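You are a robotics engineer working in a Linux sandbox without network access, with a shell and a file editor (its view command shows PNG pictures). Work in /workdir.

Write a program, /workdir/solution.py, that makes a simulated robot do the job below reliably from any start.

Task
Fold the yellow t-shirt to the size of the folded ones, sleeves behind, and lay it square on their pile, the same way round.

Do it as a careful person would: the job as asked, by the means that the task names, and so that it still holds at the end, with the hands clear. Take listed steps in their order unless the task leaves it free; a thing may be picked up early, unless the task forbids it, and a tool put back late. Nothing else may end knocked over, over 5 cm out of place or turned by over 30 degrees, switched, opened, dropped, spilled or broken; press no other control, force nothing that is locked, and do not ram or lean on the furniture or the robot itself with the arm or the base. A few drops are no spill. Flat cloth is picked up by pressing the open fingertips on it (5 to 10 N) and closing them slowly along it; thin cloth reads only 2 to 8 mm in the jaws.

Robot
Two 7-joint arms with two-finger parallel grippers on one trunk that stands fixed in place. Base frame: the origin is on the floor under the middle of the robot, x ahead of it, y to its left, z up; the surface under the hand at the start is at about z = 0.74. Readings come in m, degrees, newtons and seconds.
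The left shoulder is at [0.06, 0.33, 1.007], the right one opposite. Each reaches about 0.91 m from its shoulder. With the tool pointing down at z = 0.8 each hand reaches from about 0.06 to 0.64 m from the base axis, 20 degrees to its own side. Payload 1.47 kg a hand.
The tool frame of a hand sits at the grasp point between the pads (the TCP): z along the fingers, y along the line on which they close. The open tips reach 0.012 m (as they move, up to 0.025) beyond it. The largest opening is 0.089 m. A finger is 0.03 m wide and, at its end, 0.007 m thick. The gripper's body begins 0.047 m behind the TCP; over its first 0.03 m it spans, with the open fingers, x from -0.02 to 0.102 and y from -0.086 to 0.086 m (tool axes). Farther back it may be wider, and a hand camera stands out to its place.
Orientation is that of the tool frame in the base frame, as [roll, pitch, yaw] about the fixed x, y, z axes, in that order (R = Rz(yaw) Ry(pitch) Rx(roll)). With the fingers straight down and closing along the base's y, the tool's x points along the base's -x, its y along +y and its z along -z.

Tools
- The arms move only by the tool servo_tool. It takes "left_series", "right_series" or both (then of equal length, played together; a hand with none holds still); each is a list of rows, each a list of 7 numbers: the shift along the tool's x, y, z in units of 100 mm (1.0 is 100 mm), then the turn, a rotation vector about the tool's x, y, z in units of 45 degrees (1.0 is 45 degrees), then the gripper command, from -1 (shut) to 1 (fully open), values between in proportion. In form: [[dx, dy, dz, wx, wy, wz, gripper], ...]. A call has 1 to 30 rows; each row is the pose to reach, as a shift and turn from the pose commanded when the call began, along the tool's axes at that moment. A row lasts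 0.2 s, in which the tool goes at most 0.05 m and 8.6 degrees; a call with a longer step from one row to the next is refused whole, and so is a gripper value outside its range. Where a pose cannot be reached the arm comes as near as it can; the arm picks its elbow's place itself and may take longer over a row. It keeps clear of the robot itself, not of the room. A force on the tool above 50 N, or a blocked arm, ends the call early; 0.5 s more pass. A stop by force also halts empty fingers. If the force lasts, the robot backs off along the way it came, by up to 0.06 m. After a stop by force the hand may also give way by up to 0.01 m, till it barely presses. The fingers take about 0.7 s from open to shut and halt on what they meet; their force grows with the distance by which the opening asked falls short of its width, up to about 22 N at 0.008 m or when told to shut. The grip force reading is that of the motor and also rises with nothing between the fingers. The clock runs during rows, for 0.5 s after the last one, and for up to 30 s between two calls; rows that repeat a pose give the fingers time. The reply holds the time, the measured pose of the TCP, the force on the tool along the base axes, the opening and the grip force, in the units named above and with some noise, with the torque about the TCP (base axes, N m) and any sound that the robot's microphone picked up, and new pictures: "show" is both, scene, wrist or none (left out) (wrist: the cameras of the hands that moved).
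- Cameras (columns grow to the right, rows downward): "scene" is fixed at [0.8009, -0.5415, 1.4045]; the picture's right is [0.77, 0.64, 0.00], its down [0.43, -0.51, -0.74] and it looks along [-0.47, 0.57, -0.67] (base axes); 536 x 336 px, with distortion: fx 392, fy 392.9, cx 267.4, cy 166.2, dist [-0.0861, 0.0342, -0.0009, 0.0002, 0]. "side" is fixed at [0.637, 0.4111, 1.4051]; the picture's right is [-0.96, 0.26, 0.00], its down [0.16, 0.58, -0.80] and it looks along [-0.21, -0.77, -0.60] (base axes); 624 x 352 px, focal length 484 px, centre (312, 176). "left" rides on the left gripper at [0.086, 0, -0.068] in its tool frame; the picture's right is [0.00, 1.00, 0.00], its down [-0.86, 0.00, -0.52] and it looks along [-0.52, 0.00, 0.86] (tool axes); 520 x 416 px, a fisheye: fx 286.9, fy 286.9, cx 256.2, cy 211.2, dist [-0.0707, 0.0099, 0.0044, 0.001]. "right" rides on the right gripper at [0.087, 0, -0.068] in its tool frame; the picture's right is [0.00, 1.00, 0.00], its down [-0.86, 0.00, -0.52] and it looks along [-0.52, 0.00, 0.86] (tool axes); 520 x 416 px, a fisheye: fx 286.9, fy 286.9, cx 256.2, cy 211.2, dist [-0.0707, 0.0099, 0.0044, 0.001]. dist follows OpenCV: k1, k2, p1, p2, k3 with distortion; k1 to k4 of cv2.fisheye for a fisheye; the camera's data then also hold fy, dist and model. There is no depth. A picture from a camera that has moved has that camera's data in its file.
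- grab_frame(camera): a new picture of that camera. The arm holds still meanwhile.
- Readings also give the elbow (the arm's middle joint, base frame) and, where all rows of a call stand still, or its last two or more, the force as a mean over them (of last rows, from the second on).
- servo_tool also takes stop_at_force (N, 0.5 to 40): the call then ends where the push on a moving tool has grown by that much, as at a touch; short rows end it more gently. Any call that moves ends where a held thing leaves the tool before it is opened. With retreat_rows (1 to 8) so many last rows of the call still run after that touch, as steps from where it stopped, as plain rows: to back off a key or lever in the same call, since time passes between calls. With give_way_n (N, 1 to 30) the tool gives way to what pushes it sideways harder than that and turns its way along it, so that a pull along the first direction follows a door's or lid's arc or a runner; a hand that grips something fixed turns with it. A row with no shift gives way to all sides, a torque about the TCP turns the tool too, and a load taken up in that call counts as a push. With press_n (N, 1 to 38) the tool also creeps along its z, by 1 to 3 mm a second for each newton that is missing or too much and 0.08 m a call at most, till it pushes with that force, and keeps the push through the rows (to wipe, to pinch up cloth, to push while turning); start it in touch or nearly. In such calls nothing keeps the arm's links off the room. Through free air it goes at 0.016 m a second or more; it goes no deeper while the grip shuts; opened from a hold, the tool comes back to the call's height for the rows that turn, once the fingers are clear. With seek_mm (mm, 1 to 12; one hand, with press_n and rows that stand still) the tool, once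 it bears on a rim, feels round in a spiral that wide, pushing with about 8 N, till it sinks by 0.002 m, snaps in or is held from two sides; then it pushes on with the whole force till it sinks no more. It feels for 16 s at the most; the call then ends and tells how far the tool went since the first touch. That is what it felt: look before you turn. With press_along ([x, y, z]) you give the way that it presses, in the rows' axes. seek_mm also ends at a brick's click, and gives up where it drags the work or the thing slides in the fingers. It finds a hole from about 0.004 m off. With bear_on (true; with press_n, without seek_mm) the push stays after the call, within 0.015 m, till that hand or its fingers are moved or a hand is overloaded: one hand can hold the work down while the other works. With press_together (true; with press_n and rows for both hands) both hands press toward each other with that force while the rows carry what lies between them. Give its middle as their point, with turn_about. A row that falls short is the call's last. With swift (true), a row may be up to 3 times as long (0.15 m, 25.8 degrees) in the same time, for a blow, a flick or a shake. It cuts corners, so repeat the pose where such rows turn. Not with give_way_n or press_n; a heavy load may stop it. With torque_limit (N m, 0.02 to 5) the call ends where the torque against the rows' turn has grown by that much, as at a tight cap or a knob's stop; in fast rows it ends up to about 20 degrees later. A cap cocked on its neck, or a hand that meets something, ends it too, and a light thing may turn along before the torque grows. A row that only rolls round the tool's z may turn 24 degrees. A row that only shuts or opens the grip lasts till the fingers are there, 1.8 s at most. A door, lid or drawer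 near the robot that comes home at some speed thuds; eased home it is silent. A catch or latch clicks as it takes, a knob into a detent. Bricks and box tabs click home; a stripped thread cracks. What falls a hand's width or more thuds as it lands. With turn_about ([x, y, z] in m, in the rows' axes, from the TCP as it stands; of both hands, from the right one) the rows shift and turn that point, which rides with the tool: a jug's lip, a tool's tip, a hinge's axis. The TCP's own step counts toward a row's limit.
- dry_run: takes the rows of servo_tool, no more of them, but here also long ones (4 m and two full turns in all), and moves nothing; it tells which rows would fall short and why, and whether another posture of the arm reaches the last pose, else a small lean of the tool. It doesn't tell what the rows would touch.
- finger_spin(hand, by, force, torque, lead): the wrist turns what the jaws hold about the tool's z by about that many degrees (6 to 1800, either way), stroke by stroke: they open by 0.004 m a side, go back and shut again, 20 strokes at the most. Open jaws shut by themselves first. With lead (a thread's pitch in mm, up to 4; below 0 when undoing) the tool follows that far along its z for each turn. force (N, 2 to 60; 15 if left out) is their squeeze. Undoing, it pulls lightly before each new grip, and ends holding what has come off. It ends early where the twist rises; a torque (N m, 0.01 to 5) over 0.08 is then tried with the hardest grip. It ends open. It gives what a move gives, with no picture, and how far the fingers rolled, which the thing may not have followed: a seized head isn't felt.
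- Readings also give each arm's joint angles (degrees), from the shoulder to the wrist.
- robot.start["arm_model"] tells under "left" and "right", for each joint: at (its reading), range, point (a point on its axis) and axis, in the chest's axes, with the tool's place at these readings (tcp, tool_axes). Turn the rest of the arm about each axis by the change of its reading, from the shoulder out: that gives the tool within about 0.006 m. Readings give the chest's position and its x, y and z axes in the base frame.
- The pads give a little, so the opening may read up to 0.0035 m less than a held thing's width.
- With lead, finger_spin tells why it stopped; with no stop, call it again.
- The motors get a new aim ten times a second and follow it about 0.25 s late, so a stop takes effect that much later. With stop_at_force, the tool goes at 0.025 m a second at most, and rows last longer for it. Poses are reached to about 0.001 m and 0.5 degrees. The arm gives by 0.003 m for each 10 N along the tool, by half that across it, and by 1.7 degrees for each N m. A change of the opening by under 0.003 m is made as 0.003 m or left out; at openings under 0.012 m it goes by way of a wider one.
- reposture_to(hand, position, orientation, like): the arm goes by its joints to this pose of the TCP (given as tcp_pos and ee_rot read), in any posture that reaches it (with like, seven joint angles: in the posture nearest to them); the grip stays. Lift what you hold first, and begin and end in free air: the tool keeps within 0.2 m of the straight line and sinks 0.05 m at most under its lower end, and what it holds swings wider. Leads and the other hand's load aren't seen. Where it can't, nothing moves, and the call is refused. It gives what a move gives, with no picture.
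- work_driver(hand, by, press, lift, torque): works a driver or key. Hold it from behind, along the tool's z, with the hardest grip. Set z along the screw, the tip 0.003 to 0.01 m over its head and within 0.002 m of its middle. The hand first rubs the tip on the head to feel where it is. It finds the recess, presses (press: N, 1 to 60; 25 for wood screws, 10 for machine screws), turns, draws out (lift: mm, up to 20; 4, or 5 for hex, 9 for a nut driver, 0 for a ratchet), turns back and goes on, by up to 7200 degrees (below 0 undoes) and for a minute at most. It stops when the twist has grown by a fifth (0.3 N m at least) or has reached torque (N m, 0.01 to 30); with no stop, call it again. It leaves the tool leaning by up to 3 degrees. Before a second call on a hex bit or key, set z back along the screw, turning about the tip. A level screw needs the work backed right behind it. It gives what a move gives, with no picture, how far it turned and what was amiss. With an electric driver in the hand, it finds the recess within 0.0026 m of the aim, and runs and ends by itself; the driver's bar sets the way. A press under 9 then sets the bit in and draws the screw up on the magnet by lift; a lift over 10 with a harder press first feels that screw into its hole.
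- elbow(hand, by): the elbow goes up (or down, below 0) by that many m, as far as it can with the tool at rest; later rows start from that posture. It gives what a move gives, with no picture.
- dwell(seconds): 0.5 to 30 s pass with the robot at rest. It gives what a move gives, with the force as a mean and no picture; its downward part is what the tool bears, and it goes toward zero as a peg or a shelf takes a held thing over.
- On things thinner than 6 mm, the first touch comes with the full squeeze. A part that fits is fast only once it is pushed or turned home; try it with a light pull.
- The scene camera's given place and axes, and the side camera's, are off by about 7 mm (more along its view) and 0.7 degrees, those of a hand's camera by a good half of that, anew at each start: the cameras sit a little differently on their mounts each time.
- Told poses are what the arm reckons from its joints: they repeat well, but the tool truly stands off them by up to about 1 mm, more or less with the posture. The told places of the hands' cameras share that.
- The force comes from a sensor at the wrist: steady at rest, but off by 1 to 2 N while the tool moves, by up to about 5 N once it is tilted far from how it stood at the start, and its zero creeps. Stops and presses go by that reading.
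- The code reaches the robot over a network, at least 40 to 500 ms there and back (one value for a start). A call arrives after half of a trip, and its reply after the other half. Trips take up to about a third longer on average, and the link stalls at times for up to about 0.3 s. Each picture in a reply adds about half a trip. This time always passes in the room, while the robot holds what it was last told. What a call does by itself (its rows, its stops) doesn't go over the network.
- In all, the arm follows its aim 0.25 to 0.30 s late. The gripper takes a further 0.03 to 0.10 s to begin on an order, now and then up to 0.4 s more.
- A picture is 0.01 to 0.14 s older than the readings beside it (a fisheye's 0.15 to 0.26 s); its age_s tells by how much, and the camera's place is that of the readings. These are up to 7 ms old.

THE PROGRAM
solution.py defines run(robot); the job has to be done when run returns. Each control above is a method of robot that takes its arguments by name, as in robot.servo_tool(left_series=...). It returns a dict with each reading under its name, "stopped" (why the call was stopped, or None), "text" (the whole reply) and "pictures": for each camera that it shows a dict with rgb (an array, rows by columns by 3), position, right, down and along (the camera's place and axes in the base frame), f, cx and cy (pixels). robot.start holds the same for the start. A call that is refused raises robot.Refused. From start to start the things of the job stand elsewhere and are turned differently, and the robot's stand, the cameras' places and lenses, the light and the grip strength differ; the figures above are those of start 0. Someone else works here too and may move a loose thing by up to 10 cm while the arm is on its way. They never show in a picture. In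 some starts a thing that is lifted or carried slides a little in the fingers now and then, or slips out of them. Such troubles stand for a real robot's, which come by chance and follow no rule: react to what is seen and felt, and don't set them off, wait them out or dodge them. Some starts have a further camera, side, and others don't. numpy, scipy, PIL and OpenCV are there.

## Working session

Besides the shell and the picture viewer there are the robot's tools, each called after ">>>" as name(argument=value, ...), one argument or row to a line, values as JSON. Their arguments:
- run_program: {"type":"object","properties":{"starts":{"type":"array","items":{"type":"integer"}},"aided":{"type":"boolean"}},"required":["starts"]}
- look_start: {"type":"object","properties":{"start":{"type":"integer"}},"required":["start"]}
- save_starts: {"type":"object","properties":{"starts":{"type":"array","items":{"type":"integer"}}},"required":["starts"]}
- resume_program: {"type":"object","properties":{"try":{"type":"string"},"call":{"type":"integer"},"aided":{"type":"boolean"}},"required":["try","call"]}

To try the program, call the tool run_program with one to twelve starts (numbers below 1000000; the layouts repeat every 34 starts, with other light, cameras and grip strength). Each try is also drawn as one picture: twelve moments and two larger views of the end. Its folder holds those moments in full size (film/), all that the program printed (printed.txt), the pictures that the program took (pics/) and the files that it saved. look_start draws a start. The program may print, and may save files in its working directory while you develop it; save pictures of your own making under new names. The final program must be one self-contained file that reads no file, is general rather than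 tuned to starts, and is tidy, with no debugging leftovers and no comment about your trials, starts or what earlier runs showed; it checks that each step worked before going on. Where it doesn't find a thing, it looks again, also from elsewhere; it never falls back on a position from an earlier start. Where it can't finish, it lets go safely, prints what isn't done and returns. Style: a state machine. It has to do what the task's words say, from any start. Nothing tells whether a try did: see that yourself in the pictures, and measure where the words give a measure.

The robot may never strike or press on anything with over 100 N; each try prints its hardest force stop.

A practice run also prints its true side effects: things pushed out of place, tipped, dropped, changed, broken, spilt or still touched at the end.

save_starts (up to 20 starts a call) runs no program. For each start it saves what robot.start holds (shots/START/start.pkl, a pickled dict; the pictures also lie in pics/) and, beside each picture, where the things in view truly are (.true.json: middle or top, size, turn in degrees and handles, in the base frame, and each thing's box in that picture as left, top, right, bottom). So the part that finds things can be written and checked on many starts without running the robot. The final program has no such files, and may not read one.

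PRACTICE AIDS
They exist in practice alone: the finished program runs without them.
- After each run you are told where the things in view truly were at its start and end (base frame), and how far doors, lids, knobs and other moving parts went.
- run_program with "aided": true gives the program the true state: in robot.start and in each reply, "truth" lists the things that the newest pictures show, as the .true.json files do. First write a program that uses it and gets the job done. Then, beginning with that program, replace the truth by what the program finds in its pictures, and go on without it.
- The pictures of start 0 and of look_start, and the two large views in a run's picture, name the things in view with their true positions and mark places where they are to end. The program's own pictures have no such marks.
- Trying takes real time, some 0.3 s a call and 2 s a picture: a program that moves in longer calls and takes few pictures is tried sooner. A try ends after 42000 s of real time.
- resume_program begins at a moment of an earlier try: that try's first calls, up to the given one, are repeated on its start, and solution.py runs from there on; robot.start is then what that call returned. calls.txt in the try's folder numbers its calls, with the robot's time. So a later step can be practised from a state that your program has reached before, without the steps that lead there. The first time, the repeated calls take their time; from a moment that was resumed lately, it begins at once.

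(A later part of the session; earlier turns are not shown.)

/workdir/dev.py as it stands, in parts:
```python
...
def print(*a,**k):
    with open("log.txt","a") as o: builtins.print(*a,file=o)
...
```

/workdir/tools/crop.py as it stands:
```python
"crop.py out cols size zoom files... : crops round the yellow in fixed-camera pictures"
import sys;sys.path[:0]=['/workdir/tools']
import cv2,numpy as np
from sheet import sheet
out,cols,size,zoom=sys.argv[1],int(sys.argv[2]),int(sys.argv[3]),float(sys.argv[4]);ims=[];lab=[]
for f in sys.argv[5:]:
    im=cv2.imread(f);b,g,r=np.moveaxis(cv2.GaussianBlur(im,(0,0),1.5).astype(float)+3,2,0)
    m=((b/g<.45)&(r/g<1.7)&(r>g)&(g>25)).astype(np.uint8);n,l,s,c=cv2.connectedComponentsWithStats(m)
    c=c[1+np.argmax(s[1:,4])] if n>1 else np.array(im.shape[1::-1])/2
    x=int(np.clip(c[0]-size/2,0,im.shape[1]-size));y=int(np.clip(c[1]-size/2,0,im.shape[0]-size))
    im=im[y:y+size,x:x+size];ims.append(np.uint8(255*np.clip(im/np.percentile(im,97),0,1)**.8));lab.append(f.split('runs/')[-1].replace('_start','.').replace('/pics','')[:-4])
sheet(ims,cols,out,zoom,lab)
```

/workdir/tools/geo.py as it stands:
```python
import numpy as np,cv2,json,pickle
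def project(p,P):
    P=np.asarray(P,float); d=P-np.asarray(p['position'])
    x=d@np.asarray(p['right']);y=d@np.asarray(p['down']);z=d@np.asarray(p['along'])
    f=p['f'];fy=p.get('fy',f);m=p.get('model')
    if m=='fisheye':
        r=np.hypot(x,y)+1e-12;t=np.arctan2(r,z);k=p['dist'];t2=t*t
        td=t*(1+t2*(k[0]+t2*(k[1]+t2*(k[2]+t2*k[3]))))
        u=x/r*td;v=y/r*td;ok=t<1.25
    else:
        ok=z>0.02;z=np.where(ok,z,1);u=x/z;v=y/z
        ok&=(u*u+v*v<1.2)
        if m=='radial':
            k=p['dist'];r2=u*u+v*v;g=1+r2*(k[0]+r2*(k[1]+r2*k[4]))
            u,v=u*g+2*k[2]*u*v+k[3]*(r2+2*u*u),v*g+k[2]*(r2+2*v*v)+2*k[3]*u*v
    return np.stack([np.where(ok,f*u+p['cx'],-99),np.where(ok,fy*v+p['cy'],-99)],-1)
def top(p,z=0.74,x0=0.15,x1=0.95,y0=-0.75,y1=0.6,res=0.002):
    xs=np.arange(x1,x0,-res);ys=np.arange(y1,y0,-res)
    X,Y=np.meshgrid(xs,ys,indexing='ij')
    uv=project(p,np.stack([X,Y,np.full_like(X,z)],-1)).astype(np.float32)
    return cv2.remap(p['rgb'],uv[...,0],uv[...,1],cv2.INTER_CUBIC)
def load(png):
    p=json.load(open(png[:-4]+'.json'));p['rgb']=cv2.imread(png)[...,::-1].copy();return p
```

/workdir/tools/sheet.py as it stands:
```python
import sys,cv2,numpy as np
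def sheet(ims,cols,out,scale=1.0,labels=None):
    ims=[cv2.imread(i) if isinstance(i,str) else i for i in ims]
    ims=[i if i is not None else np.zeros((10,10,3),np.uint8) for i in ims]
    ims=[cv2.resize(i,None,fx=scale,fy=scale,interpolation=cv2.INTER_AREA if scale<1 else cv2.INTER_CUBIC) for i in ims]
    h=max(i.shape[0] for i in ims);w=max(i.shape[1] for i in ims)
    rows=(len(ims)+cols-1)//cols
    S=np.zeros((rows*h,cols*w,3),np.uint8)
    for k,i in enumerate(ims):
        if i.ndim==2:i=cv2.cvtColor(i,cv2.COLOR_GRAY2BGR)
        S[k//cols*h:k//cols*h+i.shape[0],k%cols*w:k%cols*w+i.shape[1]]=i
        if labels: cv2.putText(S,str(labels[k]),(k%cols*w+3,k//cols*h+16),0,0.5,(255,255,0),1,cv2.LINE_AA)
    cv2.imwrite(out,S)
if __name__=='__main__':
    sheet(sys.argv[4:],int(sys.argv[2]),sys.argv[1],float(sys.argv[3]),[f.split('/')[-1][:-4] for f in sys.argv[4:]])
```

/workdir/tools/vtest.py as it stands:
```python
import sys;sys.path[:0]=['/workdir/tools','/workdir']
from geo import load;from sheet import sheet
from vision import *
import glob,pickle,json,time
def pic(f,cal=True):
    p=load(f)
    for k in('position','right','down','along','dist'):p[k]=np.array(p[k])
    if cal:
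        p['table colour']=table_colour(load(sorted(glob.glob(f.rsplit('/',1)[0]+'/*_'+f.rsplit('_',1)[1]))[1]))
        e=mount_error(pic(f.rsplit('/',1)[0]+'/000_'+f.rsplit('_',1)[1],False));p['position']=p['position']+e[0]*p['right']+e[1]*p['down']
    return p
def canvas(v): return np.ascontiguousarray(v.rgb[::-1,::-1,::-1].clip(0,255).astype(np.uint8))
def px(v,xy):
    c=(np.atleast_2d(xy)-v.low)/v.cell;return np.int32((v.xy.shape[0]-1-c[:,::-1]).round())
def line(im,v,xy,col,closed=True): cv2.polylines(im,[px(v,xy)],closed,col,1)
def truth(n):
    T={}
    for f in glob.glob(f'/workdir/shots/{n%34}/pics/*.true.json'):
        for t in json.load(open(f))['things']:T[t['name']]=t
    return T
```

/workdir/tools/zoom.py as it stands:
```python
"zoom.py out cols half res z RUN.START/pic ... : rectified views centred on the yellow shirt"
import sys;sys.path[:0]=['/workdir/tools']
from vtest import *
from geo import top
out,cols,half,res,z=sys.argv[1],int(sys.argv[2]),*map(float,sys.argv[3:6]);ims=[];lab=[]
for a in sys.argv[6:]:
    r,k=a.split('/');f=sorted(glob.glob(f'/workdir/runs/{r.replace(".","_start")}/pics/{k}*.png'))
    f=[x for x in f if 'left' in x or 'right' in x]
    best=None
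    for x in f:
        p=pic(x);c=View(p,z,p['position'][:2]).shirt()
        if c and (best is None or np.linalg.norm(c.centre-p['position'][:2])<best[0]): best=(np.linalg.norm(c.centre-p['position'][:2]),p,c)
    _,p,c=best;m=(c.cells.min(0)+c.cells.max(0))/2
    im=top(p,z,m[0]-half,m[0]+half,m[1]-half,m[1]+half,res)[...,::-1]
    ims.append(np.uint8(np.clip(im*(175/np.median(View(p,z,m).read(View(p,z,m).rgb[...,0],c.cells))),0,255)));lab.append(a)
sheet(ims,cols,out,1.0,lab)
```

```bash
cd /workdir && sed -n 1,400p runs/011_start14/log.txt | grep -v "dry:" | cut -c1-210 | sed -n 10,135p
```

```text
edge 0.21599999999999997
STATE assess
#7 [18.8|76] l(0.271,0.501,1.131) w88.9 F(-0.1,0.1,0.0) j(-35,-2,2) r(0.388,-0.039,1.160) w88.9 F(-0.4,-0.2,0.1) j(-25,53,27)
#8 [22.0|88] l(0.271,0.501,1.131) w88.9 F(0.2,0.1,0.0) j(-35,-2,2) r(0.271,-0.500,1.130) w88.9 F(-0.2,-0.3,-0.3) j(-39,0,0)
assess fit 0.31 [0.538 0.026] -177 print False False len 0.0 hem None area 0.0353
STATE spread
lay corners [0.29 0.  ] 0.0 0.47 {'left': 270, 'right': -270}
pinch {'left': ([0.458, 0.093], 16, 286, 0, 0), 'right': ([0.523, -0.122], -149, -239, 0, 0)}
#10 [24.6|103] l(0.458,0.092,0.862) w50.2 F(0.5,0.1,0.1) j(-77,103,112) r(0.523,-0.122,0.863) w50.2 F(-0.3,-0.4,-0.7) j(-21,48,97)
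#11 [26.5|189] l(0.459,0.093,0.765) w50.5 F(-0.9,0.0,4.2) j(-91,121,102) r(0.525,-0.122,0.765) w50.5 F(-0.7,-0.8,5.9) j(-13,38,104)
#12 [35.3|783] l(0.459,0.093,0.767) w6.8 F(-0.4,-0.5,3.8) j(-91,121,103) r(0.524,-0.122,0.768) w7.6 F(-1.5,-0.9,5.8) j(-13,38,104)
#13 [40.0|1050] l(0.746,0.105,1.207) w4.6 F(0.0,0.2,-0.2) j(-136,119,94) r(0.746,-0.108,1.207) w4.9 F(0.1,-0.3,-0.7) j(-1,39,118)
#14 [42.7|1186] l(0.747,0.140,1.206) w4.6 F(-0.3,-0.8,-0.2) j(-139,119,91) r(0.747,-0.140,1.205) w4.6 F(0.1,0.6,-0.5) j(-3,38,115) stopped in row 5 (left hand): the force on the tool changed by as much as was a
taut corners 0.272
#15 [48.6|1422] l(0.291,0.133,0.776) w4.6 F(0.1,-0.5,0.5) j(-33,82,95) r(0.291,-0.132,0.775) w4.6 F(-0.4,0.1,0.6) j(-8,52,119)
#16 [50.4|1469] l(0.250,0.133,0.876) w30.4 F(0.0,0.2,-0.1) j(-6,52,102) r(0.251,-0.131,0.876) w29.6 F(-0.3,-0.3,-0.2) j(9,39,114)
STATE assess
#17 [52.6|1486] l(0.421,-0.001,1.159) w88.9 F(0.1,0.2,0.0) j(-14,57,44) r(0.271,-0.500,1.130) w88.9 F(-0.2,-0.2,-0.1) j(7,-26,24)
#18 [55.2|1491] l(0.270,0.500,1.129) w88.9 F(0.2,0.0,-0.1) j(-38,-1,1) r(0.271,-0.499,1.130) w88.9 F(-0.3,-0.2,-0.3) j(7,-26,24)
assess fit 0.64 [ 0.597 -0.044] 162 print True True len 0.309 hem (array([ 0.589, -0.035]), 162) area 0.1012
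STATE turn
lay turn [0.472 0.055] -85.0 0.3 {'left': 185, 'right': -175}
pinch {'left': ([0.61, 0.11], 162, 252, 0, 4), 'right': ([0.522, -0.167], 162, -108, 0, 4)}
#20 [58.8|1502] l(0.632,0.103,0.865) w43.7 F(0.2,0.1,-0.1) j(-5,38,108) r(0.546,-0.175,0.867) w44.5 F(-0.2,-0.3,-0.1) j(44,-30,-65)
#21 [60.7|1519] l(0.632,0.103,0.765) w43.7 F(-0.5,0.0,2.2) j(-4,34,111) r(0.544,-0.173,0.766) w44.5 F(-0.4,-0.1,-0.1) j(40,-24,-70)
#22 [62.1|1542] l(0.632,0.103,0.765) w43.7 F(-0.6,0.0,2.6) j(-4,34,111) r(0.544,-0.173,0.765) w44.5 F(-0.5,1.0,3.3) j(40,-24,-70)
#23 [64.3|1603] l(0.614,0.110,0.766) w2.7 F(1.6,-0.6,5.8) j(-6,35,112) r(0.525,-0.168,0.766) w5.3 F(1.5,-0.8,6.6) j(42,-24,-68)
#24 [68.6|1722] l(0.622,-0.218,1.205) w2.7 F(0.4,0.3,-0.1) j(23,47,64) r(0.363,-0.256,1.204) w2.7 F(-0.1,-0.2,-0.6) j(40,-17,18)
#25 [70.7|1779] l(0.641,-0.218,1.205) w2.7 F(-0.9,-0.4,-0.3) j(22,46,63) r(0.341,-0.258,1.204) w2.7 F(1.2,0.0,-0.4) j(40,-15,20) stopped in row 4 (left hand): the force on the tool changed by as much as was ask
taut turn 0.315
#26 [75.4|1886] l(0.627,0.063,0.773) w2.7 F(0.2,0.1,0.0) j(-5,41,51) r(0.319,0.042,0.776) w2.7 F(0.2,-0.4,0.0) j(51,4,51)
#27 [78.0|1921] l(0.624,0.102,0.874) w29.6 F(0.2,0.2,0.1) j(-13,47,46) r(0.315,0.081,0.875) w30.0 F(-0.2,-0.2,-0.2) j(53,5,54)
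STATE assess
#28 [80.3|1931] l(0.270,0.500,1.129) w88.9 F(0.3,0.1,0.0) j(-55,10,-8) r(0.420,-0.145,1.159) w88.5 F(-0.1,0.0,0.0) j(45,-11,35)
#29 [82.9|1938] r(0.425,-0.088,1.220) w88.5 F(-0.1,-0.1,-0.1) j(46,-7,38)
assess fit 0.7 [0.471 0.084] -85 print False False len 0.313 hem (array([0.468, 0.078]), -85) area 0.1121
STATE lay_by_hem
lay hem [ 0.697 -0.06 ] 180.0 0.435 {'left': 90, 'right': -270}
pinch {'left': ([0.324, 0.044], -85, 185, 0, 4), 'right': ([0.618, 0.068], -85, -175, 0, 4)}
#31 [86.6|1952] l(0.322,0.067,0.866) w43.7 F(0.3,0.1,-0.1) j(-34,74,7) r(0.615,0.090,0.863) w44.1 F(-0.1,-0.2,0.0) j(40,-6,32)
#32 [88.5|1974] l(0.322,0.068,0.766) w43.7 F(0.0,0.1,1.0) j(-49,99,-0) r(0.615,0.091,0.765) w44.1 F(-0.4,-0.3,2.1) j(41,-5,32)
#33 [89.8|2010] l(0.322,0.068,0.765) w44.1 F(-2.3,0.2,5.7) j(-50,99,-0) r(0.616,0.092,0.765) w44.1 F(-1.2,-0.4,2.0) j(41,-5,32)
#34 [92.2|2081] l(0.326,0.045,0.767) w2.7 F(0.0,2.2,10.2) j(-51,101,2) r(0.618,0.070,0.766) w2.7 F(-0.7,1.3,5.2) j(40,-6,31)
#35 [97.5|2224] l(0.262,0.078,1.204) w2.7 F(0.4,0.2,-0.4) j(-6,34,-60) r(0.260,-0.197,1.203) w2.7 F(-0.1,-0.2,-0.4) j(39,-3,126)
#36 [99.6|2270] l(0.261,0.098,1.204) w2.7 F(0.1,-1.5,-0.2) j(-5,31,-63) r(0.261,-0.219,1.204) w2.7 F(-0.2,1.3,-0.2) j(40,-5,125) stopped in row 3 (left hand): the force on the tool changed by as much as was ask
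taut hem 0.317
#37 [105.3|2389] l(0.699,0.096,0.778) w2.7 F(0.2,-0.7,0.0) j(4,28,-57) r(0.696,-0.214,0.777) w2.7 F(-0.5,0.4,-0.5) j(24,-19,91)
#38 [107.2|2419] l(0.737,0.097,0.880) w29.6 F(0.3,0.3,-0.2) j(7,28,-62) r(0.736,-0.215,0.878) w29.6 F(-0.4,0.0,-0.1) j(19,-19,93)
STATE assess
#39 [110.0|2427] l(0.271,0.501,1.130) w88.9 F(0.4,0.1,-0.1) j(-45,4,-3) r(0.425,-0.061,1.159) w88.9 F(0.0,-0.2,-0.4) j(44,-3,42)
assess fit 0.96 [ 0.711 -0.06 ] 178 print False False len 0.309 hem (array([ 0.711, -0.065]), 179) area 0.1423
STATE fold_side
#40 [111.9|2433] r(0.428,-0.056,1.159) w88.9 F(-0.3,-0.2,-0.3) j(44,-3,42)
strip [-0.007 -0.217] [0.436 0.211]
flap -1 0.291 0.217
flap -1 0.021 0.161
flap -1 0.164 0.161
fold 22 lfrn
pinch {'left': ([0.693, 0.074], -92, 178, 0, 3), 'right': ([0.426, 0.14], -92, -2, 0, 3)}
#42 [114.8|2443] l(0.647,0.137,0.896) w36.1 F(1.1,0.3,1.3) j(-9,36,32) r(0.427,0.136,0.901) w36.1 F(-0.2,0.4,0.5) j(46,8,-102)
#43 [116.6|2450] l(0.693,0.094,0.864) w36.1 F(0.2,-0.1,-0.7) j(0,33,29) r(0.426,0.158,0.864) w36.1 F(-0.1,-0.2,-0.4) j(45,12,-119)
#44 [119.3|2500] l(0.695,0.093,0.766) w36.1 F(0.6,0.0,1.0) j(0,32,31) r(0.427,0.160,0.766) w36.1 F(-0.6,0.0,1.5) j(45,11,-118)
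#45 [121.9|2580] l(0.695,0.076,0.767) w2.7 F(-0.5,1.5,5.1) j(2,32,32) r(0.426,0.142,0.766) w2.3 F(-0.3,0.7,5.5) j(44,11,-118)
#46 [126.3|2705] l(0.682,-0.043,0.781) w2.7 F(0.1,0.1,0.5) j(28,19,49) r(0.415,-0.089,0.777) w1.9 F(0.0,-0.2,-0.2) j(-29,57,-168)
#47 [128.9|2735] l(0.678,-0.078,0.886) w24.7 F(0.0,0.1,0.0) j(31,20,49) r(0.413,-0.128,0.885) w25.1 F(-0.1,-0.2,-0.2) j(-93,114,-153)
STATE fold_side
#48 [131.5|2744] l(0.317,0.438,1.101) w88.9 F(0.3,-0.1,0.3) j(-15,-5,15) r(0.426,-0.064,1.130) w88.9 F(0.0,-0.3,-0.1) j(-108,152,26)
#49 [134.0|2752] l(0.271,0.499,1.131) w88.9 F(0.2,0.1,0.0) j(-19,-12,10) r(0.428,-0.055,1.158) w88.9 F(0.2,-0.2,-0.2) j(-108,153,46)
#50 [138.3|2761] l(0.271,0.499,1.131) w88.9 F(0.1,0.0,0.1) j(-19,-12,10) r(0.270,-0.501,1.130) w88.9 F(-0.1,-0.3,-0.4) j(-38,-1,0)
strip [-0.012 -0.097] [0.435 0.21 ]
flap 1 0.312 0.21
flap 1 0.018 0.161
flap 1 0.165 0.159
fold 22 lnrf
pinch {'left': ([0.394, -0.237], 88, 178, 0, 3), 'right': ([0.689, -0.198], 88, -182, 0, 3)}
#58 [143.5|2800] l(0.393,-0.257,0.868) w35.7 F(-0.3,-0.1,0.1) j(42,39,73) r(0.688,-0.216,0.864) w36.5 F(-0.2,-0.2,-0.3) j(-8,24,19)
#59 [145.7|2826] l(0.394,-0.257,0.768) w35.7 F(0.3,-0.1,4.3) j(41,38,75) r(0.689,-0.217,0.766) w36.5 F(-0.6,-0.5,1.2) j(-6,21,20)
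#60 [148.2|2925] l(0.395,-0.240,0.769) w6.5 F(-0.4,-1.7,6.4) j(38,38,76) r(0.690,-0.200,0.767) w2.3 F(-0.8,-2.0,5.6) j(-6,22,22)
#61 [151.4|3052] l(0.400,-0.018,0.780) w4.2 F(0.5,-0.2,3.1) j(-18,55,55) r(0.689,-0.070,0.779) w2.3 F(-0.5,0.1,-0.3) j(24,11,39)
#62 [153.4|3108] l(0.400,0.020,0.887) w24.7 F(-0.2,-0.4,-0.3) j(-58,95,48) r(0.687,-0.034,0.888) w24.3 F(-0.2,-0.2,-0.1) j(27,11,40)
STATE fold_side
#63 [155.8|3115] l(0.270,0.499,1.131) w88.9 F(0.1,0.2,0.1) j(-130,144,54) r(0.428,-0.094,1.160) w88.5 F(0.1,-0.4,-0.3) j(15,18,32)
#64 [160.1|3126] l(0.270,0.500,1.131) w88.9 F(0.0,0.0,0.0) j(-38,-1,1) r(0.428,-0.093,1.159) w88.5 F(0.0,0.0,-0.2) j(15,18,32)
strip [-0.014 -0.096] [0.435 0.077]
STATE fold_hem
fold 22 lfrn
pinch {'left': ([0.693, -0.01], -167, 283, 14, 4), 'right': ([0.689, -0.112], 178, -272, 10, 4)}
#66 [163.4|3138] l(0.717,-0.000,0.868) w49.8 F(-0.1,0.4,0.5) j(12,30,131) r(0.715,-0.116,0.866) w50.5 F(-0.2,-0.1,-0.3) j(12,6,105)
#67 [165.3|3160] l(0.718,0.002,0.768) w50.2 F(-0.6,0.3,2.8) j(11,28,130) r(0.716,-0.116,0.767) w50.5 F(-0.3,-0.2,0.4) j(12,5,103)
#68 [166.6|3193] l(0.718,0.002,0.768) w50.2 F(0.2,0.4,3.2) j(11,28,130) r(0.716,-0.116,0.767) w50.9 F(-0.3,0.0,3.2) j(11,8,104)
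#69 [169.0|3258] l(0.695,-0.003,0.770) w3.4 F(1.8,-0.6,5.8) j(8,31,133) r(0.693,-0.116,0.769) w3.0 F(1.4,-0.4,6.1) j(10,8,104)
#70 [174.6|3471] l(0.300,0.016,0.788) w3.4 F(0.4,-0.2,0.3) j(-54,115,121) r(0.294,-0.096,0.788) w3.0 F(0.0,0.1,-0.3) j(161,-86,84)
#71 [176.7|3529] l(0.262,0.018,0.897) w24.7 F(0.1,0.1,0.0) j(19,50,108) r(0.256,-0.094,0.896) w25.1 F(0.0,-0.1,-0.5) j(176,-113,102)
STATE carry
#72 [178.8|3536] l(0.350,0.411,1.135) w88.9 F(0.2,-0.1,0.1) j(20,-22,2) r(0.270,-0.500,1.129) w88.9 F(-0.3,-0.3,-0.4) j(134,-176,-4)
#73 [184.0|3547] l(0.351,0.412,1.136) w88.9 F(0.1,0.1,0.2) j(20,-22,2) r(0.270,-0.500,1.129) w88.9 F(-0.2,-0.3,-0.3) j(-38,-1,1)
#74 [185.7|3552] l(0.348,0.232,1.137) w88.9 F(0.0,0.0,0.1) j(24,-1,23)
pile [0.4086 0.3224] -6.0 [0.2207 0.1853] 0.8
#75 [187.9|3559] l(0.269,0.500,1.131) w88.9 F(0.1,-0.1,0.0) j(5,-25,23) r(0.343,-0.051,1.026) w88.9 F(-0.3,-0.4,-0.3) j(-21,54,20)
#76 [190.3|3564] l(0.269,0.500,1.131) w88.9 F(0.0,0.0,0.0) j(5,-25,23) r(0.269,-0.501,1.129) w88.9 F(-0.1,-0.2,-0.2) j(-38,-1,0)
packet [0.218 0.171] [ 0.214 -0.095] [0.433 0.076]
carry 0.16 False 25 [26.  7.] [26.  7.]
pinch {'left': ([0.468, 0.02], 178, 268, 10, 6), 'right': ([0.459, -0.107], 178, -272, 10, 6)}
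#78 [193.7|3576] l(0.495,0.024,0.866) w47.9 F(0.3,0.0,-0.1) j(19,13,114) r(0.486,-0.113,0.866) w48.3 F(-0.1,-0.4,-0.4) j(-29,54,118)
#79 [195.6|3612] l(0.495,0.022,0.769) w48.3 F(0.2,-0.3,1.8) j(21,12,112) r(0.486,-0.110,0.769) w48.6 F(-0.5,0.0,4.1) j(-19,43,123)
#80 [198.1|3739] l(0.473,0.023,0.769) w7.2 F(2.2,-0.3,7.2) j(21,13,112) r(0.467,-0.110,0.772) w8.0 F(3.1,0.3,10.5) j(-22,46,124)
#81 [204.2|3983] l(0.563,0.374,1.044) w6.5 F(0.0,-0.6,-0.3) j(6,-16,66) r(0.552,0.240,1.044) w5.3 F(0.0,0.1,-0.6) j(-104,118,133)
note start u 0.16 h 0.222 lean [27, 26] hemL [-0.017, 0.036] hemR [-0.02, 0.029] neck [0.028, 0.016]
#82 [208.1|4151] l(0.320,0.401,0.840) w6.8 F(0.9,-0.9,1.4) j(-9,-22,47) r(0.305,0.267,0.839) w5.7 F(1.0,0.1,2.3) j(-56,116,147)
#83 [212.2|4304] l(0.276,0.406,0.947) w39.5 F(-0.1,0.1,0.0) j(3,-38,77) r(0.259,0.273,0.948) w39.5 F(0.1,-0.2,0.0) j(-53,117,161)
STATE check
#84 [215.1|4312] l(0.347,0.323,1.063) w88.5 F(0.0,-0.3,-0.1) j(45,-27,29) r(0.268,-0.500,1.129) w88.9 F(-0.2,-0.2,-0.2) j(22,-32,34)
result [-0.028 -0.01 ] [-0.012 -0.013] (-0.7, array([0.237, 0.182]))
#85 [216.9|4318] l(0.270,0.499,1.131) w88.5 F(0.3,-0.2,0.3) j(27,-33,38)
```

```bash
cd /workdir && for n in 14 17 27 6 26; do tail -1 runs/011_start$n/truth.jsonl | cut -c1-600; done; grep -l "has been moved" runs/*/log.txt; grep -h "slipped\|caught no" runs/*/log.txt | sort | uniq -c; for n in 0 1 6 14 17 18 23 26 27 32 33; do grep -h "^pile" runs/011_start$n/log.txt | tr '\n' ' '; echo; done; cat runs/011_start14/printed.txt | tail; python3 -c "
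import json
for t in json.load(open('shots/14/pics/000_scene.true.json'))['things']: print(t)"
```

```text
{"call": 85, "clock": 216.9, "cams": ["scene", "left"], "name": "yellow t-shirt", "centre": [0.374, 0.318, 0.817], "corners": [[0.286, 0.399, 0.826], [0.269, 0.255, 0.814], [0.476, 0.227, 0.827], [0.486, 0.379, 0.816]], "top_z": 0.842, "own_corners": [[0.471, 0.328, 0.81], [0.469, 0.281, 0.806], [0.387, 0.345, 0.811], [0.367, 0.314, 0.815]], "lies_open": 0.25, "neck": [0.49, 0.295, 0.809]}
{"call": 94, "clock": 194.0, "cams": ["scene", "left"], "name": "yellow t-shirt", "centre": [0.509, 0.377, 0.814], "corners": [[0.593, 0.479, 0.81], [0.399, 0.437, 0.821], [0.413, 0.291, 0.813], [0.625, 0.301, 0.809]], "top_z": 0.836, "own_corners": [[0.598, 0.425, 0.803], [0.606, 0.351, 0.798], [0.547, 0.349, 0.811], [0.529, 0.361, 0.82]], "lies_open": 0.26, "neck": [0.614, 0.387, 0.79]}
{"call": 98, "clock": 239.4, "cams": ["scene", "left"], "name": "yellow t-shirt", "centre": [0.572, 0.21, 0.815], "corners": [[0.612, 0.346, 0.811], [0.444, 0.228, 0.813], [0.529, 0.083, 0.817], [0.703, 0.177, 0.791]], "top_z": 0.836, "own_corners": [[0.628, 0.281, 0.811], [0.658, 0.215, 0.814], [0.613, 0.258, 0.825], [0.596, 0.238, 0.82]], "lies_open": 0.28, "neck": [0.662, 0.263, 0.783]}
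{"call": 124, "clock": 250.1, "cams": ["right", "left"], "name": "yellow t-shirt", "centre": [0.584, 0.325, 0.815], "corners": [[0.507, 0.425, 0.82], [0.462, 0.268, 0.816], [0.674, 0.223, 0.807], [0.7, 0.402, 0.82]], "top_z": 0.838, "own_corners": [[0.699, 0.355, 0.807], [0.634, 0.247, 0.812], [0.595, 0.293, 0.809], [0.635, 0.281, 0.819]], "lies_open": 0.29, "neck": [0.701, 0.309, 0.801]}
{"call": 115, "clock": 267.9, "cams": ["scene", "left"], "name": "yellow t-shirt", "centre": [0.616, 0.186, 0.808], "corners": [[0.529, 0.283, 0.82], [0.489, 0.116, 0.816], [0.661, 0.046, 0.785], [0.72, 0.275, 0.745]], "top_z": 0.833, "own_corners": [[0.716, 0.266, 0.742], [0.66, 0.053, 0.784], [0.69, 0.14, 0.812], [0.717, 0.232, 0.805]], "lies_open": 0.34, "neck": [0.721, 0.175, 0.789]}
runs/008_start26/log.txt
runs/008_start27/log.txt
      1 TROUBLE lay_by_hem: the shirt slipped from the fingers
pile [0.6787 0.2656] 31.2 [0.2184 0.1839] 0.7954 pile [0.6787 0.2663] 31.2 [0.2167 0.1819] 0.7986 
pile [0.502  0.2531] 18.7 [0.2184 0.1842] 0.7945 pile [0.503  0.2537] 18.8 [0.2212 0.1858] 0.7911 pile [0.4895 0.2484] 18.8 [0.238  0.1754] 0.8141 
pile [0.5782 0.3212] -15.5 [0.2183 0.1828] 0.8005 pile [0.5786 0.3214] -15.4 [0.2188 0.1833] 0.7992 
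pile [0.4087 0.3219] -5.9 [0.2201 0.1841] 0.8016 pile [0.4086 0.3224] -6.0 [0.2207 0.1853] 0.8 
pile [0.5167 0.3741] 2.9 [0.2188 0.1847] 0.792 pile [0.5173 0.3745] 3.0 [0.2205 0.1849] 0.7909 
pile [0.5173 0.4174] 34.9 [0.2203 0.1846] 0.7924 pile [0.5177 0.418 ] 34.9 [0.2198 0.1836] 0.7934 
pile [0.5584 0.3241] 25.9 [0.2183 0.1841] 0.79 pile [0.5585 0.3243] 25.9 [0.218  0.1833] 0.7915 
pile [0.6004 0.1427] -3.6 [0.2173 0.1828] 0.7971 pile [0.5969 0.1696] -11.5 [0.2193 0.1898] 0.7976 
pile [0.5708 0.2069] 32.0 [0.2185 0.1835] 0.7958 pile [0.5694 0.2068] 32.2 [0.217  0.1822] 0.7962 
pile [0.5854 0.5087] 28.9 [0.2184 0.1834] 0.7955 pile [0.5859 0.5101] 29.1 [0.2196 0.1843] 0.7929 pile [0.586  0.5093] 29.1 [0.2183 0.1826] 0.7966 
pile [0.6675 0.3882] -0.3 [0.218  0.1831] 0.7952 pile [0.6682 0.3883] -0.3 [0.218  0.1831] 0.7953 
{'name': 'yellow t-shirt', 'centre': [0.458, -0.028, 0.766], 'corners': [[0.513, 0.072, 0.748], [0.356, 0.029, 0.745], [0.375, -0.087, 0.763], [0.536, -0.138, 0.747]], 'top_z': 0.813, 'own_corners': [[0.474, -0.038, 0.741], [0.452, 0.025, 0.741], [0.438, 0.065, 0.745], [0.508, -0.113, 0.741]], 'lies_open': 0.24, 'neck': [0.481, 0.084, 0.741], 'box': [235, 191, 337, 309]}
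{'name': 'folded teal t-shirt', 'centre': [0.405, 0.321, 0.792], 'size': [0.189, 0.229, 0.021], 'yaw': -96.0, 'tilt': 0, 'foot_top_z': [0.782, 0.802], 'box': [288, 77, 395, 154]}
{'name': 'folded cream t-shirt', 'centre': [0.404, 0.317, 0.771], 'size': [0.189, 0.229, 0.021], 'yaw': -95.0, 'tilt': 0, 'foot_top_z': [0.758, 0.783], 'box': [285, 114, 391, 158]}
{'name': 'folded blue t-shirt', 'centre': [0.409, 0.309, 0.75], 'size': [0.189, 0.229, 0.021], 'yaw': -98.0, 'tilt': 0, 'foot_top_z': [0.738, 0.762], 'box': [286, 121, 390, 167]}
{'name': 'caddy stopper', 'centre': [0.43, -0.56, 0.75], 'size': [0.043, 0.043, 0.021], 'yaw': -90.0, 'tilt': 0, 'foot_top_z': [0.74, 0.761]}
{'name': 'bamboo tongs', 'centre': [0.53, -0.61, 0.748], 'size': [0.14, 0.016, 0.016], 'yaw': -102.0, 'tilt': 0, 'foot_top_z': [0.74, 0.756]}
{'name': 'leaflet', 'centre': [0.739, -0.565, 0.873], 'size': [0.42, 0.193, 0.265], 'yaw': -90.0, 'tilt': 0, 'foot_top_z': [0.74, 1.005]}
{'name': 'small tea cup', 'centre': [0.435, -0.64, 0.758], 'size': [0.05, 0.05, 0.036], 'yaw': -90.0, 'tilt': 0, 'foot_top_z': [0.74, 0.776]}
```

```bash
cd /workdir && python3 tools/zoom.py v/a.png 5 0.17 0.0011 0.815 011.14/107 011.17/1[0-9][0-9] 011.27/121 011.6/148 011.26/1[0-9][0-9] 2>&1 | tail -3; ls runs/011_start17/pics | tail -8; ls runs/011_start26/pics | tail -8
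```

```text
  return _methods._mean(a, axis=axis, dtype=dtype,
numpy/_core/_methods.py:144: RuntimeWarning: invalid value encountered in divide
  ret = ret.dtype.type(ret / rcount)
116_left.json
116_left.png
116_right.json
116_right.png
117_left.json
117_left.png
117_scene.json
117_scene.png
140_left.json
140_left.png
140_right.json
140_right.png
141_left.json
141_left.png
141_scene.json
141_scene.png
```

```bash
cd /workdir && ls runs/011_start14/film runs/011_start17/pics | tail -30 | tr '\n' ' '; python3 tools/crop.py v/b.png 4 170 2.3 runs/011_start14/pics/108_scene.png runs/011_start17/pics/117_scene.png runs/011_start27/pics/122_scene.png runs/011_start6/pics/149_scene.png $(ls runs/011_start14/pics/*side.png runs/011_start17/pics/*side.png runs/011_start27/pics/*side.png runs/011_start6/pics/*side.png 2>/dev/null | awk -F/ '{a[$2]=$0} END{for(k in a) print a[k]}'); python3 tools/zoom.py v/a.png 5 0.17 0.0011 0.815 011.14/107 011.17/116 011.27/121 011.6/148 011.26/140 2>&1 | tail -3
```

```text
109_right.json 109_right.png 110_left.json 110_left.png 110_right.json 110_right.png 111_left.json 111_left.png 111_right.json 111_right.png 113_left.json 113_left.png 113_right.json 113_right.png 113_scene.json 113_scene.png 114_left.json 114_left.png 114_right.json 114_right.png 114_scene.json 114_scene.png 116_left.json 116_left.png 116_right.json 116_right.png 117_left.json 117_left.png 117_scene.json 117_scene.png [ WARN:0@0.065] global loadsave.cpp:275 findDecoder imread_('runs/011_start6/pics/149_scene.png'): can't open/read file: check file path/integrity
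Traceback (most recent call last):
  File "/workdir/tools/crop.py", line 7, in <module>
    im=cv2.imread(f);b,g,r=np.moveaxis(cv2.GaussianBlur(im,(0,0),1.5).astype(float)+3,2,0)
                                       ~~~~~~~~~~~~~~~~^^^^^^^^^^^^^^
cv2.error: OpenCV(4.12.0) /io/opencv/modules/imgproc/src/smooth.dispatch.cpp:618: error: (-215:Assertion failed) !_src.empty() in function 'GaussianBlur'
```

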